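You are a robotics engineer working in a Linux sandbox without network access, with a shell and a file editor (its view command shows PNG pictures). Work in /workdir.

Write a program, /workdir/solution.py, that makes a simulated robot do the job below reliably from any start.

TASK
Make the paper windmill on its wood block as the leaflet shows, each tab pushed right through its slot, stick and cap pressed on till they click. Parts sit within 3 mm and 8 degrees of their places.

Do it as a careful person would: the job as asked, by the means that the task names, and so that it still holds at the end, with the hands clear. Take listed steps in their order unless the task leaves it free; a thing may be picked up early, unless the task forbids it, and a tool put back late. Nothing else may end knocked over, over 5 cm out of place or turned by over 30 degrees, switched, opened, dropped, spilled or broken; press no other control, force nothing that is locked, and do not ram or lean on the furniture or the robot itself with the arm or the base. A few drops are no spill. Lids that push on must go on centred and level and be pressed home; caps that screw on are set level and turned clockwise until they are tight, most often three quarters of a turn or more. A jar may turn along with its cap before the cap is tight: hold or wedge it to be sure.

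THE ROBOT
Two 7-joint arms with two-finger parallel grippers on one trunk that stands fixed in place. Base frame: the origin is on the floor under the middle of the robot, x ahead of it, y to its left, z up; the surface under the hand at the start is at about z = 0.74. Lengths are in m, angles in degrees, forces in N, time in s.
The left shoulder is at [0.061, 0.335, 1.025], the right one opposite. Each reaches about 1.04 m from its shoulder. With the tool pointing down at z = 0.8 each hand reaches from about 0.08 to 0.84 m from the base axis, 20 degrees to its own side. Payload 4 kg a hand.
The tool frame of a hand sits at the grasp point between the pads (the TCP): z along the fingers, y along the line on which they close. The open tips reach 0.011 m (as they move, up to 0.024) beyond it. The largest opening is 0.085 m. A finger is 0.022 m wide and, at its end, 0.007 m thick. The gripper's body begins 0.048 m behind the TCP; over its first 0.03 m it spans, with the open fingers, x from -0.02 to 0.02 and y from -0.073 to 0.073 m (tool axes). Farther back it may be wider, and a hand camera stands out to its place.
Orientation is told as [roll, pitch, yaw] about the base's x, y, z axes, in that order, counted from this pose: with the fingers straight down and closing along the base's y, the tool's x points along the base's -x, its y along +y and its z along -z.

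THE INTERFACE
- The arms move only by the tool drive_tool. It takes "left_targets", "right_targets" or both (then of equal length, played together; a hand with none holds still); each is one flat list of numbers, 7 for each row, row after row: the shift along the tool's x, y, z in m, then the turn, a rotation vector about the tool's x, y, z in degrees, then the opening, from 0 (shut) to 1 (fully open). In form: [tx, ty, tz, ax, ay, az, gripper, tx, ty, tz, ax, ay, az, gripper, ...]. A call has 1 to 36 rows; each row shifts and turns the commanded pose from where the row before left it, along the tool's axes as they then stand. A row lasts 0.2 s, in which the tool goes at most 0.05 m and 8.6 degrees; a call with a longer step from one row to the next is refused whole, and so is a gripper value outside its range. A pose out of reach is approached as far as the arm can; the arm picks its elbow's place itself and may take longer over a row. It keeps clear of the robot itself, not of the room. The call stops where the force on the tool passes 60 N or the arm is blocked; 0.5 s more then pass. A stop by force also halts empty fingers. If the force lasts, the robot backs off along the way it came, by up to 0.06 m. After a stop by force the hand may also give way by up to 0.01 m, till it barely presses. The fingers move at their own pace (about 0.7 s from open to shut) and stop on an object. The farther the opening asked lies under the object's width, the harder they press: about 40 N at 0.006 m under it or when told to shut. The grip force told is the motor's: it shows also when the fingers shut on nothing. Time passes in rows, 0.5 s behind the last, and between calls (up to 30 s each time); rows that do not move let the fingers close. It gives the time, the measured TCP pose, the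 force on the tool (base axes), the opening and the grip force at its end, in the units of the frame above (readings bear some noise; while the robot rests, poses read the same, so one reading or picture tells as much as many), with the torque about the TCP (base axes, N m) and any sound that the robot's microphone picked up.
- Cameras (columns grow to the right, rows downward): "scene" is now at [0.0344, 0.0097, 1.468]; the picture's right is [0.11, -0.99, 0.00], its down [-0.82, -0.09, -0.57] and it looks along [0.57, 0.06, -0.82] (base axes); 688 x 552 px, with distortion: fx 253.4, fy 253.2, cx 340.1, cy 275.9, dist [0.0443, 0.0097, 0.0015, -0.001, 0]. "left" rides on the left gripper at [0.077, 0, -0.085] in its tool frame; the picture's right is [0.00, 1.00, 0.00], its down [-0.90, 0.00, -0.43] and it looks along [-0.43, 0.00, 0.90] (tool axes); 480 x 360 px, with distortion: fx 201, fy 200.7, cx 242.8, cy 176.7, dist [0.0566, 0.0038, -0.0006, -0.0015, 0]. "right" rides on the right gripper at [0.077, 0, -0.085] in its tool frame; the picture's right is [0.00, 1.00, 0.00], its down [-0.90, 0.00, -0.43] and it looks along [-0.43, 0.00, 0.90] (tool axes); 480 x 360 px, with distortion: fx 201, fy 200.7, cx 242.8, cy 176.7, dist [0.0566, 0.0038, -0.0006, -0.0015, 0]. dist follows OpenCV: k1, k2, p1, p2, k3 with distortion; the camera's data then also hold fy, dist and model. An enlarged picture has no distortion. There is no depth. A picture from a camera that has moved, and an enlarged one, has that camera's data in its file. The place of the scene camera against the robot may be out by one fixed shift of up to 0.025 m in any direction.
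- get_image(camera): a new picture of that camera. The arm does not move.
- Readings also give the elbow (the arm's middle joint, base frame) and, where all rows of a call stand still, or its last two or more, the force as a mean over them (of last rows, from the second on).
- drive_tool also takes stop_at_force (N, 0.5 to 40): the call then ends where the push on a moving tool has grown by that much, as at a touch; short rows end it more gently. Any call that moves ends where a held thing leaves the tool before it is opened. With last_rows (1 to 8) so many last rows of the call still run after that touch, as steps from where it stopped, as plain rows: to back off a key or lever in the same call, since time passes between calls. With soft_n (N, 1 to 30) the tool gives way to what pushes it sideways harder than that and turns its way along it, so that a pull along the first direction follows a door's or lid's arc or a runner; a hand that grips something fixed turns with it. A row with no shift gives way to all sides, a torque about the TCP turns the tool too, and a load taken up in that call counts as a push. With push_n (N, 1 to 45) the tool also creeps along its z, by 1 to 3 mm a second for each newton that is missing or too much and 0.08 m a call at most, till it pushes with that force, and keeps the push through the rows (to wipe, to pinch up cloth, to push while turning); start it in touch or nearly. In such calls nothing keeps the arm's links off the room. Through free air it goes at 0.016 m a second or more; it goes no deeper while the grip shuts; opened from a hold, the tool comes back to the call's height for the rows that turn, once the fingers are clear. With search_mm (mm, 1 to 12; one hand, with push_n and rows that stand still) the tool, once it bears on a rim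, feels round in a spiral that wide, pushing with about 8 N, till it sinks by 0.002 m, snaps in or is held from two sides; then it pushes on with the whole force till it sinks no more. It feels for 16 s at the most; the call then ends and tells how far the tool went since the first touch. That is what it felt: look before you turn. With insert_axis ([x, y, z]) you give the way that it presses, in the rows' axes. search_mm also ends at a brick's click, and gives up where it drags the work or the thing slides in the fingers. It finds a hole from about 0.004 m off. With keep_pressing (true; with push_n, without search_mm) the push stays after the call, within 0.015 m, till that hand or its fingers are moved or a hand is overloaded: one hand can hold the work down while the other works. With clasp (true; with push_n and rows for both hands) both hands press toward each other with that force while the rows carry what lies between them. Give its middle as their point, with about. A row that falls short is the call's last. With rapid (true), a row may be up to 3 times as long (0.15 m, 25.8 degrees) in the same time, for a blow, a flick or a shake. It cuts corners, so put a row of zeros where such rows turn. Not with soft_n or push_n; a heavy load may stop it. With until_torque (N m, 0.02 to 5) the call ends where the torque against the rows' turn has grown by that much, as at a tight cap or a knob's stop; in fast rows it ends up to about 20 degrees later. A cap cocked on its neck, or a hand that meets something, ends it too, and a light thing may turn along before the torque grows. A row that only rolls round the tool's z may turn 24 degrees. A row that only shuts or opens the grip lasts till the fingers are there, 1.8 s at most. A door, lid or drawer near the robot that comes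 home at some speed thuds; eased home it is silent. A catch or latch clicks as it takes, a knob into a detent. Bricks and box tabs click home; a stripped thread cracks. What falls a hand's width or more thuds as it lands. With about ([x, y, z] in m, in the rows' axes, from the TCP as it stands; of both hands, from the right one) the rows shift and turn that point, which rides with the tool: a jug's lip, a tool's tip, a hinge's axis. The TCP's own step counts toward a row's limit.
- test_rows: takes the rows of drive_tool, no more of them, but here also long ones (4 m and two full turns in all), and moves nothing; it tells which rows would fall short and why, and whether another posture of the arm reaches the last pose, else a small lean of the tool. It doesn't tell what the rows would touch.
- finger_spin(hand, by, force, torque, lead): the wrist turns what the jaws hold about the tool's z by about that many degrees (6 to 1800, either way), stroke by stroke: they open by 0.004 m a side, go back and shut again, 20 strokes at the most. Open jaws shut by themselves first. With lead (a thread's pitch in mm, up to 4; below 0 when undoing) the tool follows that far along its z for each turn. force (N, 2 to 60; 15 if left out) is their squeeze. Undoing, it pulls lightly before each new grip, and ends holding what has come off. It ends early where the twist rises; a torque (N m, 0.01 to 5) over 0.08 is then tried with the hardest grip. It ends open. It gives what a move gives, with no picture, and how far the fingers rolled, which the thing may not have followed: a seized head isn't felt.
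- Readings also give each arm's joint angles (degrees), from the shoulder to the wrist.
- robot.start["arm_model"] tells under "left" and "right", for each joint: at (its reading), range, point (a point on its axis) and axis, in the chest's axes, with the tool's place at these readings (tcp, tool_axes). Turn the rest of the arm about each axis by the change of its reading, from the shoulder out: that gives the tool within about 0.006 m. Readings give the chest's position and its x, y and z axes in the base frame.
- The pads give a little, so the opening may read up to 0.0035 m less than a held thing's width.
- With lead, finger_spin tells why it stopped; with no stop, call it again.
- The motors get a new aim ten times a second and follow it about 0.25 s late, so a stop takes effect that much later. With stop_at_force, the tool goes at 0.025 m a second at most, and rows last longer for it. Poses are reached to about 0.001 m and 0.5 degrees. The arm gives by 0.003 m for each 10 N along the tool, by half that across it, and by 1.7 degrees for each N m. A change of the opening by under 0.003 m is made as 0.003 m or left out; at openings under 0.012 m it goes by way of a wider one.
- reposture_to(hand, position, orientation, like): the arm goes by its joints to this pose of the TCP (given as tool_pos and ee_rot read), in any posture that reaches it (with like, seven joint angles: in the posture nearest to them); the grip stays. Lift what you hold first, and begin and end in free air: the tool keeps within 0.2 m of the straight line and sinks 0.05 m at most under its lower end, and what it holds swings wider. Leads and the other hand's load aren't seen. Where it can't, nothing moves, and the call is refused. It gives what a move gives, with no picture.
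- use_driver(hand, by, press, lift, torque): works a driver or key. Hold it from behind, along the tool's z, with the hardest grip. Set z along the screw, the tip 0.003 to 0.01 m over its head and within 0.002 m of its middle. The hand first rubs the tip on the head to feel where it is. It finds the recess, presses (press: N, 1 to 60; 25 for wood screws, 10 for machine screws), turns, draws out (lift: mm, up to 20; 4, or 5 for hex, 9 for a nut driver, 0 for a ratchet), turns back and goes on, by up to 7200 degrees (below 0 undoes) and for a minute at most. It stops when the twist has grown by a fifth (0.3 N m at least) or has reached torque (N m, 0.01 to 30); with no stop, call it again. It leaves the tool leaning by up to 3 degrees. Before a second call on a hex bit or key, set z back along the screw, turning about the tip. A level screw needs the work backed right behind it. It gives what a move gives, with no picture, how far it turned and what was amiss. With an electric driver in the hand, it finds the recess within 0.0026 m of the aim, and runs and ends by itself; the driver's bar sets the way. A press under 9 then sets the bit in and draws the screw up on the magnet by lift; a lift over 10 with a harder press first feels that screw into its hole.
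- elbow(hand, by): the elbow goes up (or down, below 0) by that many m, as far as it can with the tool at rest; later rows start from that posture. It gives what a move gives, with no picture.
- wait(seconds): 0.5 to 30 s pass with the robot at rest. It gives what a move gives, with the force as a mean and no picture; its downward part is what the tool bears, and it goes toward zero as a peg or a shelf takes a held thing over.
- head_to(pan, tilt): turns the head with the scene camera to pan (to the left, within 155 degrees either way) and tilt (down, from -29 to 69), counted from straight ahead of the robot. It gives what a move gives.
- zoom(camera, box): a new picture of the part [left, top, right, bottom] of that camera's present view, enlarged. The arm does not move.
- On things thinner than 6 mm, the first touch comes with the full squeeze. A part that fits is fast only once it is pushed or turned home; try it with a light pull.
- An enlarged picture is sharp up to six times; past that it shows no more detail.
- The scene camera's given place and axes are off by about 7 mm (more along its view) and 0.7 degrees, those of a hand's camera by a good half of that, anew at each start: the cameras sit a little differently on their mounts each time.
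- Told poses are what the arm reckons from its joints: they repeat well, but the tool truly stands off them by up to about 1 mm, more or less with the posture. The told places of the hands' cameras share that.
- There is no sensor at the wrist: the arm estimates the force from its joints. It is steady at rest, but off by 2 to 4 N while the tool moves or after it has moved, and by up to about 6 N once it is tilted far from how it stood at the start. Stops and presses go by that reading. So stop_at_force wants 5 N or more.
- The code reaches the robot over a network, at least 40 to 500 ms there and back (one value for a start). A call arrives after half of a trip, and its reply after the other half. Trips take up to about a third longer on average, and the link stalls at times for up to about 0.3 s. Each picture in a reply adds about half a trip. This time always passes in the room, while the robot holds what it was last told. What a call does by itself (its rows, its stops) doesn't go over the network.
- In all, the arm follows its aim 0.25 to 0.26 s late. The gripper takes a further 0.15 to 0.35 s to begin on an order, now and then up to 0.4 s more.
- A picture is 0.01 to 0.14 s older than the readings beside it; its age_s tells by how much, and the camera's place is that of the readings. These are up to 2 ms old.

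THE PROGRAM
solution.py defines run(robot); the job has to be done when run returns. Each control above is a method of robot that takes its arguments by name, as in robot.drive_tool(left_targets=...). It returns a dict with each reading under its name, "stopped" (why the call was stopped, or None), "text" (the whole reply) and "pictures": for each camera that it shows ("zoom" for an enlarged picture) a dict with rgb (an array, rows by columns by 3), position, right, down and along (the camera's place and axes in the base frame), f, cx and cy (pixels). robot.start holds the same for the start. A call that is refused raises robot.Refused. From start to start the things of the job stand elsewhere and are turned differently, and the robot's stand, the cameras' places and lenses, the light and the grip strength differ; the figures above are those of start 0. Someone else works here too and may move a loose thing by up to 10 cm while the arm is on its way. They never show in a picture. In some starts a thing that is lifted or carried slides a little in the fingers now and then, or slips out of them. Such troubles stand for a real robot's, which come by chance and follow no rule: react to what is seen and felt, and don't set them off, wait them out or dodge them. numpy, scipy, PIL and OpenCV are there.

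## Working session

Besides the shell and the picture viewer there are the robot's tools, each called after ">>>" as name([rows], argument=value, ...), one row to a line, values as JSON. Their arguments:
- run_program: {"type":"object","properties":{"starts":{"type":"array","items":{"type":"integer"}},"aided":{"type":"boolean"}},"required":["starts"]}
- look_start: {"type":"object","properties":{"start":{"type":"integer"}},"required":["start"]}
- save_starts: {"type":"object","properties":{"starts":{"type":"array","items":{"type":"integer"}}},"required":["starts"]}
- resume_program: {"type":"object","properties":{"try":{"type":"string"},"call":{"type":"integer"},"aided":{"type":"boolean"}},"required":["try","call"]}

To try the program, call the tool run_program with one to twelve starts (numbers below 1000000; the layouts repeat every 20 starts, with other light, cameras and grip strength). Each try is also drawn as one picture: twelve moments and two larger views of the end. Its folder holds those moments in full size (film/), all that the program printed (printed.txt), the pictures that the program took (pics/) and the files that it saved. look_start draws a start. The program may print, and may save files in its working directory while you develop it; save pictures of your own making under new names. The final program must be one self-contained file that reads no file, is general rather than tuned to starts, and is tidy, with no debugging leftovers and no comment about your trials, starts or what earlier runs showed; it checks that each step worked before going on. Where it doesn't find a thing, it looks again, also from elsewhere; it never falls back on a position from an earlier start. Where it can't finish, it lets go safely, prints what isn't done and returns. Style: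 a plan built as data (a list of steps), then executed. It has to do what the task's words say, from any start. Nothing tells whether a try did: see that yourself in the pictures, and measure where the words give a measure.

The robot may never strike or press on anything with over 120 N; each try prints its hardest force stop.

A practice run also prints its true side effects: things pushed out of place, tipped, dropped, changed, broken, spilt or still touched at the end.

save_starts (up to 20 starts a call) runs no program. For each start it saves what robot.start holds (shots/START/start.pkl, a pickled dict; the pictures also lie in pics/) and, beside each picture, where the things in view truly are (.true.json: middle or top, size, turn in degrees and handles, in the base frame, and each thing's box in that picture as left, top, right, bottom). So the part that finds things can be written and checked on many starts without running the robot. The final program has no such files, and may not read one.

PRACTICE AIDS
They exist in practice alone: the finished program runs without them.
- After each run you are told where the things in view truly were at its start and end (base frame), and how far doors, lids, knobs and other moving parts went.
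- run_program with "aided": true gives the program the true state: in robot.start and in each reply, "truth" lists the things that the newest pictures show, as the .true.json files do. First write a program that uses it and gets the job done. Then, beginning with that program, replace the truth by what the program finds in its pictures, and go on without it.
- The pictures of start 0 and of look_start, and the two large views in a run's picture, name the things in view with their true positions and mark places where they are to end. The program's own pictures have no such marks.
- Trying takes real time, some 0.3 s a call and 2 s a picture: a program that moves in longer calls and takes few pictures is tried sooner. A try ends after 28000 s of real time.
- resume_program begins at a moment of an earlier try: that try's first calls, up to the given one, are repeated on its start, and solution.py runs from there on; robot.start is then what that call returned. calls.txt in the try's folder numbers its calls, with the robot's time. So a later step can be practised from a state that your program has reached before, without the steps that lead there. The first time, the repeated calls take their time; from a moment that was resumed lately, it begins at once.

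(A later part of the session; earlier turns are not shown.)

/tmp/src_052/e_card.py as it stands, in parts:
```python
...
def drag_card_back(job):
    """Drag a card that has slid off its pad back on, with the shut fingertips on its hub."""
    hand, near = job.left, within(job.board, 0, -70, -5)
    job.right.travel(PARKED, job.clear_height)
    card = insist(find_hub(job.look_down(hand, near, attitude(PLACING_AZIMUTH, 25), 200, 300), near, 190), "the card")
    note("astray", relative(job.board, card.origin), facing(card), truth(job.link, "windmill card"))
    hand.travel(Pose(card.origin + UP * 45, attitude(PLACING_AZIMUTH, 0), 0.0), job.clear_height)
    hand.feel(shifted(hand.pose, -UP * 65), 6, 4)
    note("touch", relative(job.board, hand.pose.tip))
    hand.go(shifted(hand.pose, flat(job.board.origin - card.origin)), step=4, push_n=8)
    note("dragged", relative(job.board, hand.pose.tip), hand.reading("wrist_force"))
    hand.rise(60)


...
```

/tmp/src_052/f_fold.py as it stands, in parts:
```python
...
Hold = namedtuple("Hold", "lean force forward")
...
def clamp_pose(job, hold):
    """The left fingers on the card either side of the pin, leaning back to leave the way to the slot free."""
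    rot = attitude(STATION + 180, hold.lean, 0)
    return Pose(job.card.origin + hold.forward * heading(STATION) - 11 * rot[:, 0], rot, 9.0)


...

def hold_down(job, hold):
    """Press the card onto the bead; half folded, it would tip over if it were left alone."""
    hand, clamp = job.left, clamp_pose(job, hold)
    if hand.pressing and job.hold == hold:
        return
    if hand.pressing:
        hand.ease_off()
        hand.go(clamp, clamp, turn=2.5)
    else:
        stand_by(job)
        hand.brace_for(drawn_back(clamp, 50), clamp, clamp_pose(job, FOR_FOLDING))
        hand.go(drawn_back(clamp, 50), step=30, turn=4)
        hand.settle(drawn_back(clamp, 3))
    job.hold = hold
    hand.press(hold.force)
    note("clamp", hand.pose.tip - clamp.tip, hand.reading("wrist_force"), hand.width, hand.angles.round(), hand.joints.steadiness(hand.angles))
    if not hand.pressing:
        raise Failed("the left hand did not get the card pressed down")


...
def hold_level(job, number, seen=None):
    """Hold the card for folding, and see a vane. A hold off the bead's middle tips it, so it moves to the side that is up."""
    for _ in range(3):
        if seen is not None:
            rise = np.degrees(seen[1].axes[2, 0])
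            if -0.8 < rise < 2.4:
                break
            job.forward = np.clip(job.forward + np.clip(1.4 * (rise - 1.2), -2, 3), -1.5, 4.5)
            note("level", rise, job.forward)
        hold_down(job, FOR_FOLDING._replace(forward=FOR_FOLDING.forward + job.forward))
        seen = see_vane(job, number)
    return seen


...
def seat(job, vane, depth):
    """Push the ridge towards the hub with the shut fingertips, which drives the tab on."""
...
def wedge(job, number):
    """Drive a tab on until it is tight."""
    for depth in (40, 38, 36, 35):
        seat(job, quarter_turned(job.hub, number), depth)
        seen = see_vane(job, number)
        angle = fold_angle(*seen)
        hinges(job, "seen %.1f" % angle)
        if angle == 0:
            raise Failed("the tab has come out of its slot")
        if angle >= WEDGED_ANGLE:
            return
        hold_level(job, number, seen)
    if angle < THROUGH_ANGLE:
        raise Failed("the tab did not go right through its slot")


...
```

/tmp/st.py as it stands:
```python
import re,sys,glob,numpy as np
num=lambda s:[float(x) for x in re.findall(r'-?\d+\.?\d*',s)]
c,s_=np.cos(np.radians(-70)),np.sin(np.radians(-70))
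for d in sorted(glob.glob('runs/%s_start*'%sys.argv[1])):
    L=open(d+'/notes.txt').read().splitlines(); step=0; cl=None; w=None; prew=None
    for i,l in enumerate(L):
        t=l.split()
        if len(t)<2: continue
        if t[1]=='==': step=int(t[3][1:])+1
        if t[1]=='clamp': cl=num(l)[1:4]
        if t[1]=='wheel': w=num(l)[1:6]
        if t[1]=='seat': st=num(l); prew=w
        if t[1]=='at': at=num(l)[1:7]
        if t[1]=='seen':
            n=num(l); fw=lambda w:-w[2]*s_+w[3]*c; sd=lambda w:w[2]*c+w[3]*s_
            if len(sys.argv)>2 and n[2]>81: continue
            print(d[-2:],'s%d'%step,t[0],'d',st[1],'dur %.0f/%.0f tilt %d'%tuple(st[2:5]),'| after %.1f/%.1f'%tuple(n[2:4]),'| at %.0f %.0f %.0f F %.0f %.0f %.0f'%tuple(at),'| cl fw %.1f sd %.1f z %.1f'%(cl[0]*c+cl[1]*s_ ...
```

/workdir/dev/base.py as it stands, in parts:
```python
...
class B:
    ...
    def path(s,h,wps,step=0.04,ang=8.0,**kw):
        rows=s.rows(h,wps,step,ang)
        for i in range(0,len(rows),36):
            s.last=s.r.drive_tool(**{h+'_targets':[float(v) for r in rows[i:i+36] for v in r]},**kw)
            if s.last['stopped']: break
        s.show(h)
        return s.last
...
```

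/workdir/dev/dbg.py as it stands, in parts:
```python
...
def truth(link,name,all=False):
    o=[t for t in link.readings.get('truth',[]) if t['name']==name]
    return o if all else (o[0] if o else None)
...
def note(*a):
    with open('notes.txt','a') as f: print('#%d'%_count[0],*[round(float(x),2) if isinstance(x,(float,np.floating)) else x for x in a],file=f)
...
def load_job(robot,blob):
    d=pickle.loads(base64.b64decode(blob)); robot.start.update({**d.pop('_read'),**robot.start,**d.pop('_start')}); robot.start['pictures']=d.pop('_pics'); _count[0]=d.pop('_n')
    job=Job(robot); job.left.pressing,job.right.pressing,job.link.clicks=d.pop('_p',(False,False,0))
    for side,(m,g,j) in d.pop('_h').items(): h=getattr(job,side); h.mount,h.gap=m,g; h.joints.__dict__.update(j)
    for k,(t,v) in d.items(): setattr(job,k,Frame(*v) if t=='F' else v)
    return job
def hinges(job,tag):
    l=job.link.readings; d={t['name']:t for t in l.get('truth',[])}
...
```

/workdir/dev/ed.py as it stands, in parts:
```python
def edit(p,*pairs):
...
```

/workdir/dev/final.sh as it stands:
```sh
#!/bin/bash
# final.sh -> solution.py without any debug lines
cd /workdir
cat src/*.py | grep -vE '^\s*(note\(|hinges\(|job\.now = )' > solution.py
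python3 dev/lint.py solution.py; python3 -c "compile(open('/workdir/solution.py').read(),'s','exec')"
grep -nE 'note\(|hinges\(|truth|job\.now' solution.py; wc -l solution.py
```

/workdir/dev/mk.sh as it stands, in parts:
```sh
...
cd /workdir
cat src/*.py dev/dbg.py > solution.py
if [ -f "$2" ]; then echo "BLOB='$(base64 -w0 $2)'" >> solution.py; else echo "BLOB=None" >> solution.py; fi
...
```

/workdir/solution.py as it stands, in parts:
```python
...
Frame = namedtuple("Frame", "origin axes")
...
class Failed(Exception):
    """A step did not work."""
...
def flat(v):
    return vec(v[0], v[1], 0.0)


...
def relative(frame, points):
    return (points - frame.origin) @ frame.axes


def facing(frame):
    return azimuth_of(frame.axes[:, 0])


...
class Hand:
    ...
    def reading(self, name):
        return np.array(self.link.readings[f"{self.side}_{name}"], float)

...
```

```bash
cd /workdir && grep -l "card on the pin: the right hand was stopped" runs/*/printed.txt; echo; grep -c "held thing left" runs/0{31,36,41,43,46,52,53}*/printed.txt | grep -v ":0"; echo; grep -h "held thing left" runs/0{31,36,41,43,46,52,53}*/printed.txt | cut -c1-150
```

```text
runs/022_start5/printed.txt
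runs/051_start60/printed.txt
runs/051_start61/printed.txt
runs/051_start62/printed.txt
runs/051_start63/printed.txt
runs/051_start66/printed.txt
runs/051_start69/printed.txt
runs/051_start70/printed.txt
runs/051_start76/printed.txt

runs/031_start24/printed.txt:1
runs/036_start36/printed.txt:1
runs/041_start81/printed.txt:2
runs/043_start82/printed.txt:1
runs/046_start91/printed.txt:2
runs/046_start95/printed.txt:1
runs/052_start102/printed.txt:1
runs/053_start113/printed.txt:2

   call 117 stopped in row 3 (right hand): the held thing left the tool; the commanded pose is now the
   call 190 stopped in row 3 (right hand): the held thing left the tool; the commanded pose is now the
   call 52 stopped in row 6 (left hand): the held thing left the tool; the commanded pose is now the 
Trying to put the first bead on the pin: the left hand was stopped on its way: stopped in row 6 (left hand): the held thing left the tool; the command
   call 129 stopped in row 2 (left hand): the held thing left the tool; the commanded pose is now the 
   call 22 stopped in row 4 (left hand): the held thing left the tool; the commanded pose is now the 
Trying to set the stick on the handle's pegs: the left hand was stopped on its way: stopped in row 4 (left hand): the held thing left the tool; the co
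   call 142 stopped in row 5 (left hand): the held thing left the tool; the commanded pose is now the 
Trying to set the stick on the handle's pegs: the left hand was stopped on its way: stopped in row 5 (left hand): the held thing left the tool; the co
   call 24 stopped in row 1 (left hand): the held thing left the tool; the commanded pose is now the 
Trying to set the stick on the handle's pegs: the left hand was stopped on its way: stopped in row 1 (left hand): the held thing left the tool; the co
```

```bash
cd /workdir && cat src/c_vision.py
```

```text
# ---------------------------------------------------------------- the kit

# The card, in its own axes: u runs from the middle along the cut of a vane, v is a quarter turn on.
SLOT_AT, SLOT_HALF = (20.0, 10.7), (4.6, 8.1)
CHECKER_CORNERS = [(23.5, 23.5), (23.45, 70.3), (70.4, 23.5)]
VANE_HINGE, VANE_LENGTH, CARD_THICK, CARD_CORNER, CHECKER = 43.8, 35.9, 1.0, 139.5, 46.9
# Regions of it, by their least and greatest (u, v), and the angle of a vane whose tab is right through.
STRIP, TIP, SHUT_ANGLE = ((5, -41), (125, -3)), ((82, 3), (122, 58)), 80.0

# The stick, along its length from the middle, and the handle, along its length from the end with the pegs.
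STICK_HALF, STICK_THICK, STICK_HOLES, STICK_PIN, PIN_LENGTH = (74.6, 9.0), 2.3, (18.0, 58.0), -61.75, 34.7
PIN_WIDTH = 4.0
HANDLE_PEG = 11.7

# The board's fixtures, from the middle of the card on its pad: middle, half sizes and azimuth.
BOARD_TOP, TABLE_TOP, BLOCK_TOP, RAIL_TOP = -25.0, -36.0, 15.0, -12.7
FIXTURES = [((0, -120, -30.5), (170, 420, 5.5), 0), ((0, 0, -13), (52, 52, 12), 45), ((0, -300, -5), (24, 85, 20), 0),
            ((-54, 165, -19), (4, 20, 6), 0), ((49.5, 165, -19), (4, 20, 6), 0),
            ((0, 240, -21), (2, 2, 5), 0), ((-70, 240, -21), (2, 2, 5), 0)]

# `bare` is how much of a part's foot the fingers leave free.
Kind = namedtuple("Kind", "name width height bare")
BEAD, CAP = Kind("bead", 18.0, 12.0, 2.0), Kind("cap", 16.0, 18.0, 4.0)
# How high above the stick the second bead and the cap come to rest.
BEAD_REST, CAP_REST = BEAD.height + CARD_THICK, 2 * BEAD.height + CARD_THICK

# A bead or the cap as seen: its middle, and whether it is "upright", "upside down" or "lying" along an azimuth.
Part = namedtuple("Part", "kind middle stance azimuth")


def quarter_turned(frame, quarters):
    return Frame(frame.origin, frame.axes @ turned(UP * 90 * quarters))


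def ridge_of(vane_angle):
    """Where the hinge between a vane and its tip is, as (u, z)."""
    return vec(VANE_HINGE, 0) + VANE_LENGTH * polar(vane_angle)


def tip_plane(vane, vane_angle, tip_angle):
    """The frame of a tip with both hinges at these angles; its points keep the (u, v) that they have on the flat card."""
    slope = vane_angle + tip_angle
    u, z = ridge_of(vane_angle) - (VANE_HINGE + VANE_LENGTH) * polar(slope)
    return Frame(within(vane, u, 0, z), vane.axes @ turned(vec(0, -slope, 0)))


def turned_nearest(card, azimuth):
    """The same card, counted from the vane that points most nearly that way."""
    return quarter_turned(card, round(wrap(azimuth - facing(card)) / 90))


# ---------------------------------------------------------------- finding things in pictures

def grid(half, grain):
    n = np.round(np.broadcast_to(half, 2) / grain).astype(int)
    return np.meshgrid(np.arange(-n[0], n[0] + 1) * grain, np.arange(-n[1], n[1] + 1) * grain)


def soft(depth, grain):
    """A shape from how deep each point lies inside it, with edges one grain wide."""
    return np.clip(0.5 + depth / grain, 0, 1)


def peak(before, top, after):
    return (before - after) / (2 * (before - 2 * top + after) - 1e-9)


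def match(view, frame, shape, half, channel, slack, grain, either_sign=False):
    """Slide a shape over the frame's plane by up to `slack`; returns its best place and the correlation there."""
    plan = view.plan(frame.origin, np.add(half, slack), grain, frame.axes)
    pattern = soft(shape(*grid(half, grain)), grain).astype(np.float32)
    if not plan.seen.any():
        return frame.origin, 0.0
    image = np.where(plan.seen, channel(plan.rgb), np.median(channel(plan.rgb)[plan.seen]))
    image = image + 1e-3 * (np.indices(image.shape).sum(0) % 2)
    scores = cv2.matchTemplate(image.astype(np.float32), pattern, cv2.TM_CCOEFF_NORMED)
    scores = np.abs(scores) if either_sign else scores
    row, column = np.unravel_index(scores.argmax(), scores.shape)
    if not (0 < row < scores.shape[0] - 1 and 0 < column < scores.shape[1] - 1):
        return frame.origin, 0.0
    place = plan.point(column + peak(*scores[row, column - 1:column + 2]) + pattern.shape[1] // 2,
                       row + peak(*scores[row - 1:row + 2, column]) + pattern.shape[0] // 2)
    return place, scores[row, column]


def search(view, near, azimuths, shape, half, channel, slack, grain):
    """The best level frame for a shape among these azimuths, and the correlation there."""
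    found = [match(view, level_frame(near, a), shape, half, channel, slack, grain) for a in azimuths]
    scores = [score for _, score in found]
    best = int(np.argmax(scores))
    fine = peak(*scores[best - 1:best + 2]) * (azimuths[1] - azimuths[0]) if 0 < best < len(scores) - 1 else 0
    return level_frame(found[best][0], azimuths[best] + fine), scores[best]


def ink(rgb):
    """1 where the picture is much less blue than the card, 0 on the card."""
    return np.clip((0.75 - rgb[..., 2] / max(np.percentile(rgb[..., 2], 80), 1)) / 0.35, 0, 1)


def red_ink(rgb):
    return np.clip((rgb[..., 0] - rgb[..., 2]) / (rgb[..., 0] + rgb[..., 2] + 10) / 0.3, 0, 1)


def brightness(rgb):
    return rgb[..., 0] / 255


def pale(rgb):
    """1 on pale wood, 0 on the board and on dark wood."""
    return np.clip((rgb[..., 1] / max(np.percentile(rgb[..., 1], 90), 1) - 0.5) / 0.3, 0, 1)


def warmth(rgb):
    """Greater on pale wood than on the card or the board."""
    r, g, b = np.moveaxis(rgb, -1, 0) + 1
    return np.clip((g / r - 0.7) / 0.15, 0, 1) * (0.12 + (r - b) / (r + b))


def greenness(rgb):
    return rgb[..., 1] / 255


def unshaded(rgb):
    """Greenness against that of the surroundings, so that small dark spots show and shadows do not."""
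    return rgb[..., 1] / (ndimage.grey_closing(rgb[..., 1], size=71) + 1)


def colour_of(kind, rgb):
    """Above 0 where the picture has the colour of a bead or of the cap."""
    r, g, b = np.moveaxis(rgb, -1, 0)
    if kind is BEAD:
        return np.minimum((b - g) / (b + g + 15) - 0.12, (b - r) / (b + r + 15) - 0.1)
    return np.minimum((g - b) / (g + b + 15) - 0.42, g / (r + 15) - 0.5)


def slot_shape(u, v):
    return np.minimum(SLOT_HALF[0] - np.abs(u), SLOT_HALF[1] - np.abs(v))


def corner_shape(u, v):
    return np.abs(u) - np.abs(v)


def hub_shape(x, y):
    return np.max([slot_shape(u - SLOT_AT[0], v - SLOT_AT[1]) for u, v in ((x, y), (y, -x), (-x, -y), (-y, x))], 0)


def stick_shape(x, y):
    return STICK_HALF[1] - np.hypot(np.maximum(np.abs(x) - STICK_HALF[0] + STICK_HALF[1], 0), y)


def hole_shape(x, y):
    return np.hypot(x, y) - 2.2


def find_hub(view, near, slack):
    """The card's frame from its four slots, sought on the level of `near`; its turn is known up to quarter turns."""
    card, score = max((search(view, near, np.arange(0, 90, 4.5), hub_shape, 28, channel, slack, 0.8) for channel in (ink, red_ink)),
                      key=lambda found: found[1])
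    return card if score > 0.5 else None


def card_marks(view, card, slack):
    """The slots and checker corners that are in view: their places on the card and in the picture."""
    marks = []
    for quarter, spot in product(range(4), [SLOT_AT, *CHECKER_CORNERS]):
        axes = quarter_turned(card, quarter).axes
        frame = Frame(within(Frame(card.origin, axes), *spot), axes)
        if not view.plan(frame.origin, 8, 8, axes).seen.all():
            continue
        point, score = (match(view, frame, slot_shape, np.add(SLOT_HALF, 2.5), ink, slack, 0.25) if spot == SLOT_AT else
                        match(view, frame, corner_shape, 5.5, brightness, slack, 0.25, either_sign=True))
        if score > 0.75:
            marks.append((turned(UP * 90 * quarter) @ vec(*spot, 0), view.project(point)))
    return marks


def fit_card(views, guesses, calibrate=False, level=True):
    """The card's frame from pictures of it, and with `calibrate` also how the camera sits on its hand."""
    card, mount = guesses[0], views[0].mount

    def unpack(x):
        return Frame(card.origin + x[:3], turned(x[3:6] * vec(not level, not level, 1)) @ card.axes), mount + x[6:] * calibrate

    def misfit(x):
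        frame, seat = unpack(x)
        errors = []
        for view, seen in zip(views, marks):
            points = frame.origin + np.array([spot for spot, _ in seen]) @ frame.axes.T
            scale = np.linalg.norm(frame.origin - view.origin) / view.matrix[0, 0]
            errors += list((view.remounted(seat).project(points) - np.array([pixel for _, pixel in seen])).ravel() * scale)
        return np.r_[errors, x * 1e-3]

    for slack in (4.5, 2.0):
        marks = [card_marks(view, guess, slack) for view, guess in zip(views, guesses)]
        if min(map(len, marks)) < 4:
            raise Failed("too little of the card is in view")
        fit = least_squares(misfit, np.zeros(12), loss="soft_l1", f_scale=0.3)
        card, mount = unpack(fit.x)
        views, guesses = [view.remounted(mount) for view in views], [card] * len(views)
    if np.median(np.abs(fit.fun[:-12])) > 0.6:
        raise Failed("the pictures of the card do not agree")
    return card, mount


@lru_cache(maxsize=None)
def checker_pairs(region, reach):
    """Pairs of points on the card that mirror each other in an edge of its pattern; the first ones are all of one shade."""
    pairs = []
    for line, along, off, side in product(range(-1, 4), np.arange(-70, 140, 3.0), np.linspace(reach / 5, reach, 4), (1, -1)):
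        shade = np.sin(np.pi * along / CHECKER) * (-1) ** line
        across = line * CHECKER + np.sign(shade) * vec(off, -off) * np.sqrt(2)
        pair = np.column_stack([across + along, side * (across - along)]) / 2
        if abs(shade) > 0.15 and (region[0] < pair).all() and (pair < region[1]).all() and np.abs(pair).sum(1).max() < CARD_CORNER - 3:
            pairs.append(pair)
    return np.array(pairs)


def chequered(view, frame, region, reach):
    """How well a region of the card shows its pattern if it lies in that frame: 1, or -1 with the shades swapped."""
    pixels = view.project(frame.origin + checker_pairs(region, reach) @ frame.axes[:, :2].T)
    one, other = ndimage.map_coordinates(view.rgb[..., 0], pixels.T[::-1], float, order=1, cval=np.nan)
    return np.nan_to_num(np.tanh((one - other) / (one + other + 10) / 0.04)).mean()


def strips_seen(view, card, reach):
    """The same for the four strips that never fold; a quarter turn swaps their shades."""
    return np.mean([chequered(view, quarter_turned(card, quarter), STRIP, reach) * (-1) ** quarter for quarter in range(4)])


def find_wheel(view, guess, shade):
    """The frame of the card on the pin, flat or folded and perhaps a little tilted, within a quarter turn of `guess`."""
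    def frame(x):
        return Frame(guess.origin + flat(x), turned(flat(x[2:])) @ turned(UP * (facing(guess) + x[4])))

    def misfit(x, reach=2):
        return -shade * strips_seen(view, frame(x), reach)

    def fit(tilt):
        x = min((vec(0, 0, *tilt, turn) for turn in range(-90, 90, 2)), key=lambda x: misfit(x, 6))
        for reach in (6, 2):
            simplex = x + np.r_[np.zeros((1, 5)), np.eye(5)] * reach / 3
            x = minimize(misfit, x, (reach,), "Nelder-Mead", options={"initial_simplex": simplex, "xatol": 0.05, "fatol": 0.01}).x
        return x

    best = min(map(fit, ((0, 0), (3, 0), (-3, 0), (0, 3), (0, -3))), key=misfit)
    note("wheel", best, -misfit(best))
    return frame(best) if misfit(best) < -0.28 else None


def fold_angle(view, vane):
    """The angle of a vane whose tab is in its slot, from where its tip is seen; 0 if the tip is not seen there."""
    angles = np.arange(66.0, 89.0)
    scores = np.array([abs(chequered(view, tip_plane(vane, a, 149.3 - 0.52 * (a - SHUT_ANGLE)), TIP, 2.5)) for a in angles])
    return angles[scores > scores.max() - 0.04].mean() if scores.max() > 0.75 else 0.0


def fold_angles(view, wheel):
    return np.array([fold_angle(view, quarter_turned(wheel, number)) for number in range(4)])


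def stands_creased(view, vane):
    """Whether the vane and its tip both stand up, ready to be rolled into the slot."""
    note("creased", *max((abs(chequered(view, tip_plane(vane, *angles), TIP, 4)), angles) for angles in product(range(34, 62, 2), range(34, 112, 3))))
    return any(abs(chequered(view, tip_plane(vane, *angles), TIP, 4)) > 0.9 for angles in product(range(34, 62, 2), range(34, 112, 3)))


def find_holes(view, guess, slack, either_way=False):
    """The stick's frame, on its top face, from its two holes; their spacing tells how far away it is."""
    guesses = [guess, quarter_turned(guess, 2)] if either_way else [guess]
    for (channel, least), stick in product(((greenness, 0.7), (unshaded, 0.78), (warmth, 0.7)), guesses):
        found = [match(view, Frame(within(stick, x, 0), stick.axes), hole_shape, 4.5, channel, slack, 0.1) for x in STICK_HOLES]
        (near, far), scores = zip(*found)
        scale = (STICK_HOLES[1] - STICK_HOLES[0]) / np.linalg.norm(far - near)
        if min(scores) > least and abs(scale - 1) < 0.15:
            near, far = (view.origin + (hole - view.origin) * scale for hole in (near, far))
            return level_frame(near - unit(far - near) * STICK_HOLES[0], azimuth_of(far - near))
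    return None


def stick_outlines(view, near, slack):
    """Frames, known up to a half turn, of what looks like the stick within `slack` of `near`."""
    for channel in (warmth, pale):
        stick, score = search(view, near, np.arange(0, 180, 3.0), stick_shape, np.add(STICK_HALF, 6), channel, slack, 1.2)
        if score > 0.55:
            yield stick


def edge(view, frame, u, v, towards, reach, lanes):
    """Near (u, v), where the picture brightens most on a way that runs at the angle `towards` in the frame."""
    plan = view.plan(within(frame, u, v), (reach, lanes[1]), 0.1, frame.axes @ turned(UP * towards))
    profile = greenness(plan.rgb)[np.abs(plan.y[:, 0]) >= lanes[0]].mean(0)
    return plan.point(np.argmax(ndimage.gaussian_filter1d(profile, 4, order=1, mode="nearest")), plan.middle[1])


def find_handle(view, guess):
    """The frame of the handle's top at its end with the pegs; x runs along the handle."""
    def shape(x, y):
        return np.minimum(x + 12, 5 - np.abs(y))

    frame, score = search(view, within(guess, 12, 0), facing(guess) + np.arange(-15, 16, 3.0), shape, (24, 10), greenness, 30, 0.8)
    frame = Frame(edge(view, frame, -12, 0, 0, 20, (2.6, 4.2)), frame.axes)
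    near, far = ((edge(view, frame, u, -5, 90, 2.5, (0, 4)) + edge(view, frame, u, 5, -90, 2.5, (0, 4))) / 2 for u in (5, 60))
    frame = level_frame(near, azimuth_of(far - near))
    return Frame(edge(view, frame, -5, 0, 0, 3, (2.6, 4.2)), frame.axes) if score > 0.7 else None


def find_pin(view, stick):
    """The foot of the pin, from the round end of the stick beside it."""
    def shape(x, y):
        return stick_shape(x + STICK_PIN, y)

    pin, score = match(view, Frame(within(stick, STICK_PIN, 0), stick.axes), shape, (16, 13), greenness, 5, 0.15)
    return pin if score > 0.7 else None


def blobs(view, kind, near, half, grain):
    """Patches with the colour and about the size of a bead or the cap, as (middle, mask, plan), nearest first."""
    plan = view.plan(near, half, grain)
    mask = ndimage.binary_opening((colour_of(kind, plan.rgb) > 0) & plan.seen, iterations=max(1, int(0.8 / grain)))
    labels, count = ndimage.label(mask)
    found = []
    for label in range(1, count + 1):
        points = np.argwhere(labels == label)[:, ::-1]
        if 60 < len(points) * grain ** 2 < 1200:
            hull = cv2.fillConvexPoly(np.zeros(mask.shape, np.uint8), cv2.convexHull(points), 1) > 0
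            found.append((plan.point(*ndimage.center_of_mass(hull)[::-1]), hull, plan))
    return sorted(found, key=lambda blob: np.linalg.norm(blob[0] - near))


def describe(view, kind, middle):
    """How a bead or the cap stands, from a picture taken straight above it."""
    found = blobs(view, kind, middle, 20, 0.15)
    if not found:
        return None
    _, hull, plan = found[0]
    points = np.argwhere(hull)[:, ::-1].astype(np.float32)
    if hull.sum() > 0.87 * np.pi * cv2.minEnclosingCircle(points)[1] ** 2:
        row, column = ndimage.center_of_mass(hull)
        radius = np.hypot(plan.x - plan.x[0, int(column)], plan.y - plan.y[int(row), 0])
        holed = np.median(plan.rgb[radius < 1.2].sum(-1)) < 0.6 * np.median(plan.rgb[abs(radius - 5) < 1].sum(-1))
        return Part(kind, middle, "upside down" if kind is CAP and holed else "upright", 0.0)
    _, (length, breadth), azimuth = cv2.minAreaRect(points)
    return Part(kind, middle, "lying", azimuth if (length > breadth) == (kind.height > kind.width) else azimuth + 90)
```

```bash
cd /workdir && cat runs/022_start5/printed.txt | cut -c1-200 | head; for r in 057 059 060; do echo == $r; cat runs/${r}_start103/printed.txt | cut -c1-220; done; python3 /tmp/st.py 053 | cut -c1-200
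```

```text
  #64 card [-0.18  0.26 -0.  ] -45.03
   call 66 stopped in row 15 (left hand): the arm was blocked (hand on the other arm); the commanded 
Trying to put the card on the pin: the right hand was stopped on its way: stopped in row 15 (left hand): the arm was blocked (hand on the other arm); the commanded pose is now the measured one.
  #68 card [0.32 0.01 0.04] -45.03
Trying to put the card on the pin: the left hand did not get to where it was sent.
  #77 card [0.15 0.22 0.14] -45.02
Trying to put the card on the pin: reposture_to was refused: it found no way there; nothing moved.
  #84 card [0.08 0.26 0.1 ] -45.03
  #90 pinch 1.2 [1.1 1.6 0. ]
   call 93 stopped in row 4 (right hand): the force on the tool passed its limit at 60 N (the reading
== 057
11 336.6 R [-9.26  0.35 -3.2 ] [2.61 2.17 3.7 ] L [-0.22 -0.02  0.3 ] [ 2.53 -1.47 14.8 ] [ 0.35 -0.05  0.16] 8.9
   call 5 stopped in row 1 (left hand): the force on the tool passed its limit at 60 N (the readings
     -1/19(0.1) -0/-0(1.4) -0/-0(1.5) -0/-0(1.5) -0/-0(1.5)
12 341.8 R [-10.56   0.31  -3.7 ] [3.33 0.48 2.4 ] L [-1.08  0.01  1.4 ] [-0.54 -0.53  0.2 ] [ 0.39 -0.29  0.06] 8.9
     -1/0(1.4) -1/1(1.4) -1/2(1.9) -1/1(1.9) -1/2(1.9) -1/1(1.9)
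pressed 352.1 R [-3.12 -0.68 -1.07] [ 0.2 -0.3 -1. ] L [0.67 0.59 0.6 ] [-4.61 -3.63 20.9 ] [ 0.44 -0.24  0.2 ] 8.9
     -4/21(0.6) -4/20(0.6)
13 355.6 R [-9.84 -0.16 -2.35] [ 5.04 -0.87  3.  ] L [0.97 0.79 0.6 ] [-5.06 -3.66 21.  ] [ 0.4  -0.23  0.24] 8.9
     -5/20(0.6) -4/20(0.6) -5/21(0.6)
16 359.7 R [-12.32   0.91  -2.52] [9.86 0.62 9.2 ] L [1.06 0.75 0.6 ] [-5.02 -3.57 21.  ] [ 0.4  -0.22  0.25] 8.9
     -5/20(0.6) -5/21(0.6) -6/21(0.6)
19 363.8 R [-15.98   1.45  -3.81] [11.89  2.93 13.  ] L [0.63 0.5  0.8 ] [-6.06 -4.01 21.5 ] [ 0.36 -0.22  0.21] 8.9
     -7/22(0.8) -7/22(0.8) -7/22(0.8)
pressed 372.5 R [-2.27 -0.92 -3.3 ] [ 0.58  0.09 -0.5 ] L [1.77 0.9  0.7 ] [-3.85 -3.07 22.5 ] [ 0.36 -0.35  0.17] 8.9
     -4/22(0.7) -3/22(0.7)
13 376.1 R [-12.22   0.26  -4.3 ] [ 2.62 -0.2   2.9 ] L [1.69 0.71 0.7 ] [-3.36 -2.95 21.8 ] [ 0.37 -0.33  0.18] 8.9
     -3/22(0.7) -3/22(0.7) -3/22(0.7)
16 380.0 R [-13.49  -0.25  -4.03] [6.67 0.73 5.3 ] L [1.66 0.62 0.7 ] [-3.62 -3.06 21.8 ] [ 0.35 -0.34  0.21] 8.9
     -3/22(0.7) -4/22(0.7) -4/22(0.7)
19 383.8 R [-14.38   0.22  -4.32] [11.88  0.01  8.  ] L [1.3  0.55 0.6 ] [-4.33 -3.2  21.9 ] [ 0.33 -0.3   0.23] 8.9
     -5/22(0.6) -6/23(0.6) -5/22(0.6)
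pressed 392.4 R [-2.69 -0.11 -0.81] [-0.05  0.13 -0.8 ] L [2.14 0.75 0.8 ] [-4.25 -3.02 23.4 ] [ 0.32 -0.31  0.16] 8.9
     -4/24(0.8) -4/23(0.8)
13 396.0 R [-12.6    0.79  -3.87] [ 1.96 -1.02  1.3 ] L [2.22 0.93 0.8 ] [-3.33 -2.86 21.6 ] [ 0.32 -0.27  0.17] 8.9
     -4/23(0.8) -4/23(0.8) -3/22(0.8)
16 399.6 R [-13.2    0.27  -4.09] [5.17 1.56 4.9 ] L [2.14 0.75 0.7 ] [-4.42 -3.16 23.5 ] [ 0.32 -0.28  0.16] 8.9
     -4/23(0.7) -5/24(0.7) -4/23(0.7)
19 403.6 R [-14.02   0.55  -4.35] [10.39  1.91  8.2 ] L [1.75 0.58 0.7 ] [-5.17 -3.4  23.9 ] [ 0.3 -0.3  0.2] 8.9
     -5/22(0.7) -5/24(0.7) -5/22(0.7)
== 059
6 334.3 R [-6.27  0.6  -1.97] [ 0.66  0.81 -0.3 ] L [0. 0. 0.] [-1.33 -1.4  20.9 ] [ 0.39 -0.23  0.2 ] 8.9 [0. 0. 0. 0. 0. 0. 0.]
10 335.6 R [-8.89  0.17 -2.  ] [3.33 0.48 1.9 ] L [-0.09  0.04 -0.1 ] [-1.7  -1.25 21.1 ] [ 0.35 -0.22  0.23] 8.9 [ 0.   0.   0.   0.   0.   0.  -0.1]
11 336.6 R [-9.26  0.35 -3.2 ] [2.61 2.17 3.7 ] L [-0.22 -0.02  0.3 ] [ 2.53 -1.47 14.8 ] [ 0.35 -0.05  0.16] 8.9 [ 0.   0.   0.   0.  -0.1  0.   0. ]
    337.5 R [-10.5    0.31  -3.17] [3.72 0.64 3.1 ] L [-0.48 -0.13  0.1 ] [-1.41  0.79 19.  ] [ 0.37 -0.49  0.11] 8.9 [ 0.   0.   0.   0.  -0.1  0.   0. ]
   call 5 stopped in row 1 (left hand): the force on the tool passed its limit at 60 N (the readings
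    338.2 R [-10.41   0.18  -3.27] [1.9  0.41 2.  ] L [-0.98 -0.03  1.4 ] [-0.3 -0.2 -0.1] [ 0.39 -0.29  0.05] 8.9 [-0.2 -0.2 -0.2  0.2 -0.1  0.   0.1]
== 060
6 334.1 R [-6.28  0.79 -0.47] [1.69 0.17 0.  ] L [0. 0. 0.] [-1.48 -1.23 20.8 ] [ 0.37 -0.26  0.19] (70.4, 0)
10 335.4 R [-9.17 -0.16 -0.77] [ 0.65 -0.26  0.6 ] L [0. 0. 0.] [-1.48 -1.23 20.9 ] [ 0.36 -0.25  0.19] (70.4, 0)
11 336.5 R [-10.16  -0.25  -0.8 ] [3.15 1.09 2.4 ] L [-0.22 -0.02 -0.1 ] [-2.35 -0.99 21.3 ] [ 0.39 -0.29  0.19] (70.5, 1)
    337.7 R [-11.51  -0.1   -0.97] [1.9  0.41 1.  ] L [ 0.09 -0.04  0.  ] [-1.95  0.25 21.  ] [ 0.19 -0.27  0.02] (71.1, 1)
    338.8 R [-11.28  -0.05  -1.07] [1.67 0.4  0.8 ] L [0.22 0.02 0.  ] [-1.91  0.35 21.6 ] [ 0.22 -0.33  0.03] (71.1, 1)
12 339.9 R [-12.35   0.28  -0.89] [2.44 0.41 0.6 ] L [0.13 0.05 0.  ] [-1.65  0.46 20.8 ] [ 0.18 -0.29  0.03] (71.1, 1)
13 341.0 R [-12.62  -0.15  -1.27] [1.58 0.43 2.9 ] L [ 0.19 -0.08  0.  ] [-1.97  0.48 21.6 ] [ 0.2  -0.32  0.02] (71.1, 1)
    342.1 R [-12.68  -0.09  -1.1 ] [1.3  0.55 3.  ] L [ 0.19 -0.08  0.  ] [-1.78  0.4  21.4 ] [ 0.2  -0.3   0.01] (71.1, 1)
    343.2 R [-12.71  -0.09  -1.17] [1.3  0.55 3.  ] L [ 0.19 -0.08  0.  ] [-1.74  0.49 21.5 ] [ 0.19 -0.27  0.  ] (71.1, 1)
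16 344.5 R [-16.16  -0.4   -2.2 ] [ 2.14  0.21 -0.5 ] L [-0.04 -0.09  0.  ] [-2.04  0.29 21.2 ] [ 0.2  -0.26  0.  ] (71.1, 1)
19 346.6 R [-18.92  -0.02  -1.6 ] [3.4  0.66 0.3 ] L [-0.04 -0.09 -0.1 ] [-3.47 -0.31 21.7 ] [ 0.35 -0.44  0.  ] (74.5, 1)
02 s12 #140 d 40.0 dur 85/146 tilt 1 | after 84.6/146.2 | at 47 24 32 F 10 2 8 | cl fw 1.0 sd 1.1 z -1.7 | tilt fw -1.1->-0.7 sd 0.1
02 s13 #174 d 40.0 dur 83/148 tilt 4 | after 82.6/147.8 | at 46 24 33 F 10 2 10 | cl fw 2.2 sd 2.0 z -1.7 | tilt fw -0.4->-0.1 sd -0.4
02 s14 #207 d 40.0 dur 85/146 tilt 3 | after 84.6/146.2 | at 46 24 33 F 10 4 10 | cl fw 1.7 sd 2.0 z -1.3 | tilt fw -0.6->-0.5 sd -0.4
02 s15 #242 d 40.0 dur 85/146 tilt 1 | after 84.6/146.2 | at 46 24 33 F 12 2 10 | cl fw 1.0 sd 1.9 z -1.6 | tilt fw -1.6->-1.8 sd -0.5
03 s12 #135 d 40.0 dur 84/147 tilt 1 | after 83.7/147.0 | at 46 23 32 F 10 1 7 | cl fw 1.0 sd 1.0 z -2.0 | tilt fw -1.8->-1.5 sd -0.2
03 s13 #170 d 40.0 dur 78/151 tilt 2 | after 78.1/151.4 | at 46 25 33 F 11 1 8 | cl fw 2.8 sd 1.3 z -1.8 | tilt fw -0.5->-0.5 sd -0.4
03 s13 #176 d 38.0 dur 85/146 tilt 2 | after 84.6/146.2 | at 43 24 32 F 9 1 9 | cl fw 2.8 sd 1.3 z -1.8 | tilt fw -0.5->-0.4 sd -0.5
03 s14 #211 d 40.0 dur 78/151 tilt 1 | after 78.3/151.3 | at 46 23 33 F 10 1 6 | cl fw 1.3 sd 0.9 z -2.1 | tilt fw -1.2->-1.3 sd -0.1
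03 s14 #217 d 38.0 dur 83/148 tilt 1 | after 83.3/147.2 | at 44 23 32 F 10 1 6 | cl fw 1.3 sd 0.9 z -2.1 | tilt fw -1.3->-0.9 sd -0.5
03 s15 #252 d 40.0 dur 80/150 tilt 1 | after 80.1/149.8 | at 47 23 32 F 9 1 6 | cl fw 1.6 sd 1.2 z -1.9 | tilt fw -1.1->-0.7 sd -0.2
03 s15 #258 d 38.0 dur 80/150 tilt 7 | after 80.5/149.6 | at 44 24 30 F 8 2 4 | cl fw 1.6 sd 1.2 z -1.9 | tilt fw -0.7->-1.4 sd -0.5
03 s15 #264 d 36.0 dur 85/146 tilt 3 | after 84.6/146.2 | at 43 23 32 F 11 1 8 | cl fw 1.6 sd 1.2 z -1.9 | tilt fw -1.4->-0.4 sd -0.4
06 s12 #143 d 40.0 dur 84/147 tilt 1 | after 83.6/147.0 | at 46 23 32 F 9 3 8 | cl fw 2.1 sd 0.8 z -2.3 | tilt fw -1.2->-0.9 sd 0.8
06 s13 #177 d 40.0 dur 78/151 tilt 3 | after 78.2/151.3 | at 47 23 32 F 10 1 8 | cl fw 2.7 sd 2.1 z -2.0 | tilt fw -0.4->0.3 sd 0.6
06 s13 #183 d 38.0 dur 85/146 tilt 2 | after 84.6/146.2 | at 45 23 32 F 8 3 8 | cl fw 2.7 sd 2.1 z -2.0 | tilt fw 0.3->-0.0 sd 0.2
06 s14 #216 d 40.0 dur 79/151 tilt 2 | after 78.8/150.9 | at 46 24 33 F 12 4 9 | cl fw 2.8 sd 0.9 z -2.2 | tilt fw -0.6->-0.4 sd 0.4
06 s14 #222 d 38.0 dur 85/146 tilt 1 | after 84.6/146.2 | at 44 23 32 F 12 4 7 | cl fw 2.8 sd 0.9 z -2.2 | tilt fw -0.4->-0.4 sd 0.6
06 s15 #255 d 40.0 dur 84/146 tilt 1 | after 84.5/146.3 | at 45 23 32 F 9 1 8 | cl fw 3.3 sd 2.0 z -2.2 | tilt fw -0.4->-0.4 sd 0.2
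08 s12 #141 d 40.0 dur 81/149 tilt 1 | after 81.2/149.0 | at 47 24 32 F 8 0 7 | cl fw 1.1 sd 2.1 z -1.2 | tilt fw -2.3->-2.3 sd -0.3
08 s12 #147 d 38.0 dur 81/149 tilt 9 | after 81.4/148.8 | at 43 22 30 F 6 3 5 | cl fw 1.1 sd 2.1 z -1.2 | tilt fw -2.3->-1.4 sd -0.0
08 s12 #153 d 36.0 dur 82/149 tilt 9 | after 81.8/148.4 | at 43 23 29 F 9 -0 5 | cl fw 1.1 sd 2.1 z -1.2 | tilt fw -1.4->-1.4 sd 0.2
08 s12 #159 d 35.0 dur 82/148 tilt 10 | after 82.4/147.9 | at 41 23 30 F 7 2 5 | cl fw 1.1 sd 2.1 z -1.2 | tilt fw -1.4->-1.0 sd 0.1
08 s13 #196 d 40.0 dur 79/151 tilt 1 | after 78.9/150.8 | at 47 24 33 F 9 1 8 | cl fw 1.8 sd 1.4 z -1.0 | tilt fw -1.5->-1.1 sd -0.4
08 s13 #202 d 38.0 dur 85/146 tilt 2 | after 84.6/146.2 | at 44 25 32 F 8 2 9 | cl fw 1.8 sd 1.4 z -1.0 | tilt fw -1.1->-0.8 sd -0.4
08 s14 #237 d 40.0 dur 84/147 tilt 1 | after 83.7/146.9 | at 45 23 32 F 5 1 7 | cl fw 1.8 sd 2.0 z -1.3 | tilt fw -1.6->-1.5 sd 0.1
08 s15 #272 d 40.0 dur 84/147 tilt 1 | after 84.1/146.6 | at 45 24 32 F 7 -2 7 | cl fw 1.7 sd 1.3 z -1.1 | tilt fw -1.9->-1.3 sd -0.1
13 s12 #152 d 40.0 dur 79/151 tilt 1 | after 79.2/150.6 | at 48 23 34 F 9 0 10 | cl fw 2.3 sd 1.5 z -1.4 | tilt fw 0.4->0.5 sd -0.6
13 s12 #158 d 38.0 dur 85/146 tilt 1 | after 84.6/146.2 | at 47 23 32 F 9 0 7 | cl fw 2.3 sd 1.5 z -1.4 | tilt fw 0.5->0.2 sd -0.6
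13 s13 #192 d 40.0 dur 84/147 tilt 2 | after 83.6/147.0 | at 46 23 34 F 7 1 10 | cl fw 2.5 sd 1.2 z -0.7 | tilt fw 0.1->-0.1 sd -1.0
13 s14 #226 d 40.0 dur 83/147 tilt 2 | after 83.4/147.2 | at 46 23 34 F 7 1 10 | cl fw 1.8 sd 0.9 z -1.2 | tilt fw 0.6->-0.3 sd -1.3
13 s15 #261 d 40.0 dur 83/147 tilt 1 | after 83.2/147.4 | at 46 23 33 F 6 1 6 | cl fw 1.1 sd 1.2 z -0.7 | tilt fw -0.1->0.3 sd -0.7
```

```bash
cd /workdir && cat > /tmp/e.py <<'EOF'
import sys; sys.path.insert(0,'dev')
from ed import edit
edit('src/f_fold.py',
('''def hold_down(job, hold):
    """Press the card onto the bead; half folded, it would tip over if it were left alone."""
    hand, clamp = job.left, clamp_pose(job, hold)
    if hand.pressing and job.hold == hold:
        return
''','''def is_held(job):
    """Whether the left hand still presses on the card; after an overload it gives way."""
    return job.left.pressing and job.left.reading("wrist_force")[2] > job.hold.force / 3


def hold_down(job, hold):
    """Press the card onto the bead; half folded, it would tip over if it were left alone."""
    hand, clamp = job.left, clamp_pose(job, hold)
    if is_held(job) and job.hold == hold:
        return
'''),
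('''        if seen is not None:
            rise''','''        if seen is not None and is_held(job):
            rise'''),
('''    for depth in (40, 38, 36, 35):
        seat(''','''    for depth in (40, 38, 36, 35):
        hold_down(job, job.hold)
        seat('''))
edit('src/e_card.py',
('''    note("astray", relative(job.board, card.origin), facing(card), truth(job.link, "windmill card"))
''','''    note("astray", relative(job.board, card.origin), facing(card), truth(job.link, "windmill card"))
    if np.linalg.norm(flat(card.origin - job.board.origin)) > 70:
        raise Failed("the card lies too far off its pad to be dragged back unharmed")
'''))
edit('dev/dbg.py',("""setattr(job,k,Frame(*v) if t=='F' else v)
""","""setattr(job,k,Frame(*v) if t=='F' else v)
    if job.hold: job.hold=Hold(*job.hold)
"""))
EOF
python3 /tmp/e.py && dev/final.sh && awk 'length>135 {print FILENAME": "FNR": "length": "$0}' solution.py; grep -h "clamp" runs/053_*/notes.txt | cut -c1-90 | awk '{print}' | head -30
```

```text
unused top: ['run']
attrs never read set()
1789 solution.py
solution.py: 458: 140:         ahead = max(((min(self.joints.rooms_along(self.angles, rise + way + sink, True).min(), 20) - len(way) / 4 - cost, rise + way + sink)
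solution.py: 919: 137:         boxes = [Box(level_frame(within(self.board, *middle), facing(self.board) + azimuth), half) for middle, half, azimuth in FIXTURES]
solution.py: 981: 150:     job.card = calibrate(job.left, card, [attitude(90, 30, 0), attitude(0, 0, 90), attitude(0, 0, 0), attitude(0, 0, -90), attitude(80, 35)], -np.inf)
solution.py: 1377: 150:     hand.go(*(under_rim(card, azimuth, 33 + s * (PINCH_TILT - 33), PINCH_DEPTH + 3 - 3 * s, 25 * s) for s in (0.25, 0.5, 0.75, 1, 1)), step=3, turn=3)
solution.py: 1617: 138:     hand.go(*(jaws(vane, vec(u, z), gap, 35, -1) for u, z, gap in ((72, 55, 45), (45, 55, 45), (33, 45, 45), (30, 35, 45), (35, 29, 35))),
#105 clamp [ 0.46  1.42 -1.04] [-2.1  2.1  9.9] 9.2 [ 57.  42.  27. 102. -76.  33. -87.] 0
#116 clamp [ 1.85 -0.27 -1.69] [-2.9  7.2 21.5] 9.2 [  50.   42.   20.  111. -107.   34.  
#120 clamp [ 1.33 -0.54 -1.69] [-4.7  9.3 22.3] 9.5 [  50.   42.   20.  111. -107.   34.  
#143 clamp [ 0.47 -1.62 -0.92] [-2.1  2.7  9.9] 9.2 [ 56.  42.  24. 101. -74.  31. -88.] 0
#153 clamp [ 2.67 -1.36 -1.69] [-2.8  5.7 22.2] 9.2 [  47.   42.   15.  110. -106.   31.  
#177 clamp [ 2.1  -1.35 -0.77] [-0.2  3.9 10.1] 9.2 [ 53.  42.  20. 102. -72.  29. -88.] 0
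#187 clamp [ 2.44 -0.93 -1.29] [-3.9  8.3 22.7] 9.2 [  43.   42.   10.  110. -107.   28.  
#210 clamp [-0.27 -0.51 -0.68] [0.4 2.9 9.3] 9.2 [ 51.  41.  17. 101. -68.  27. -91.] 0.18
#220 clamp [ 2.11 -0.31 -1.62] [-2.7  6.8 21.3] 9.2 [  41.   41.    6.  110. -107.   26.  
#102 clamp [ 0.56  0.48 -1.58] [-2.8  1.9 10.5] 9.2 [ 53.  46.  28.  93. -71.  38. -91.] 0
#113 clamp [ 1.25 -0.57 -2.05] [-3.2  2.6 21.9] 9.2 [ 44.  45.  17. 102. -96.  34. -59.] 0
#138 clamp [ 0.88  0.09 -1.79] [-1.1  1.3 10.3] 9.2 [ 52.  46.  26.  92. -68.  37. -93.] 0
#148 clamp [ 2.22 -2.18 -1.82] [-2.1  2.6 22.2] 9.2 [ 42.  45.  14. 102. -96.  32. -59.] 0
#179 clamp [ 0.38  0.49 -1.38] [-3.3  1.8  9.4] 9.2 [ 50.  46.  24.  93. -68.  35. -92.] 0
#189 clamp [ 1.3  -0.88 -2.1 ] [-1.3  2.6 22.2] 9.2 [ 40.  45.  11. 102. -94.  30. -59.] 0
#220 clamp [ 0.25  0.1  -1.42] [-0.6 -0.5  9.4] 9.2 [ 50.  46.  22.  93. -66.  34. -94.] 0
#230 clamp [ 1.71 -1.08 -1.85] [-2.5  2.8 22.9] 9.2 [ 38.  45.   8. 102. -94.  29. -59.] 0
#110 clamp [ 0.29  0.02 -1.7 ] [-1.4  3.  10.1] 9.3 [  60.   53.   30.   78.  -64.   40. -
#121 clamp [ 1.44 -1.68 -2.31] [-5.   6.4 22.8] 9.3 [ 51.  50.  14.  89. -87.  27. -78.] 0
#146 clamp [ 0.9  -0.76 -1.87] [ 0.4  0.6 10.3] 9.3 [  60.   53.   29.   77.  -62.   39. -
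#156 clamp [ 2.9  -1.83 -2.03] [-4.6  3.  21.4] 9.3 [ 49.  50.  12.  89. -87.  25. -77.] 0
#186 clamp [ 0.96 -1.54 -1.67] [-0.1  1.1 10.3] 9.3 [  59.   53.   28.   77.  -61.   39. -
#196 clamp [ 1.83 -2.31 -2.24] [-3.   3.8 21.9] 9.3 [ 48.  50.  10.  89. -84.  24. -79.] 0
#225 clamp [ 1.13 -0.93 -1.9 ] [-0.7  0.8 10. ] 9.3 [  58.   52.   26.   78.  -60.   37. -
#235 clamp [ 3.01 -2.42 -2.24] [-3.7  5.8 22.4] 9.3 [ 47.  50.   8.  89. -83.  23. -80.] 0
#106 clamp [-1.31  1.23 -0.51] [-2.  -0.1  9.2] 8.3 [ 50.  45.  22.  93. -67.  35. -93.] 0
#117 clamp [ 2.35 -0.29 -1.22] [-4.   6.1 22.8] 8.3 [ 39.  44.   9. 102. -94.  29. -59.] 0
#162 clamp [ 0.43 -0.46 -0.58] [-0.5 -1.3  8.6] 8.3 [ 50.  45.  21.  93. -65.  34. -95.] 0
#173 clamp [ 1.95 -1.16 -1.02] [-3.2  4.  21.3] 8.3 [ 37.  44.   6. 102. -93.  27. -59.] 0
#205 clamp [ 1.18 -0.1  -0.54] [-1.2  0.1 10. ] 8.3 [ 48.  45.  19.  92. -64.  33. -95.] 0
```

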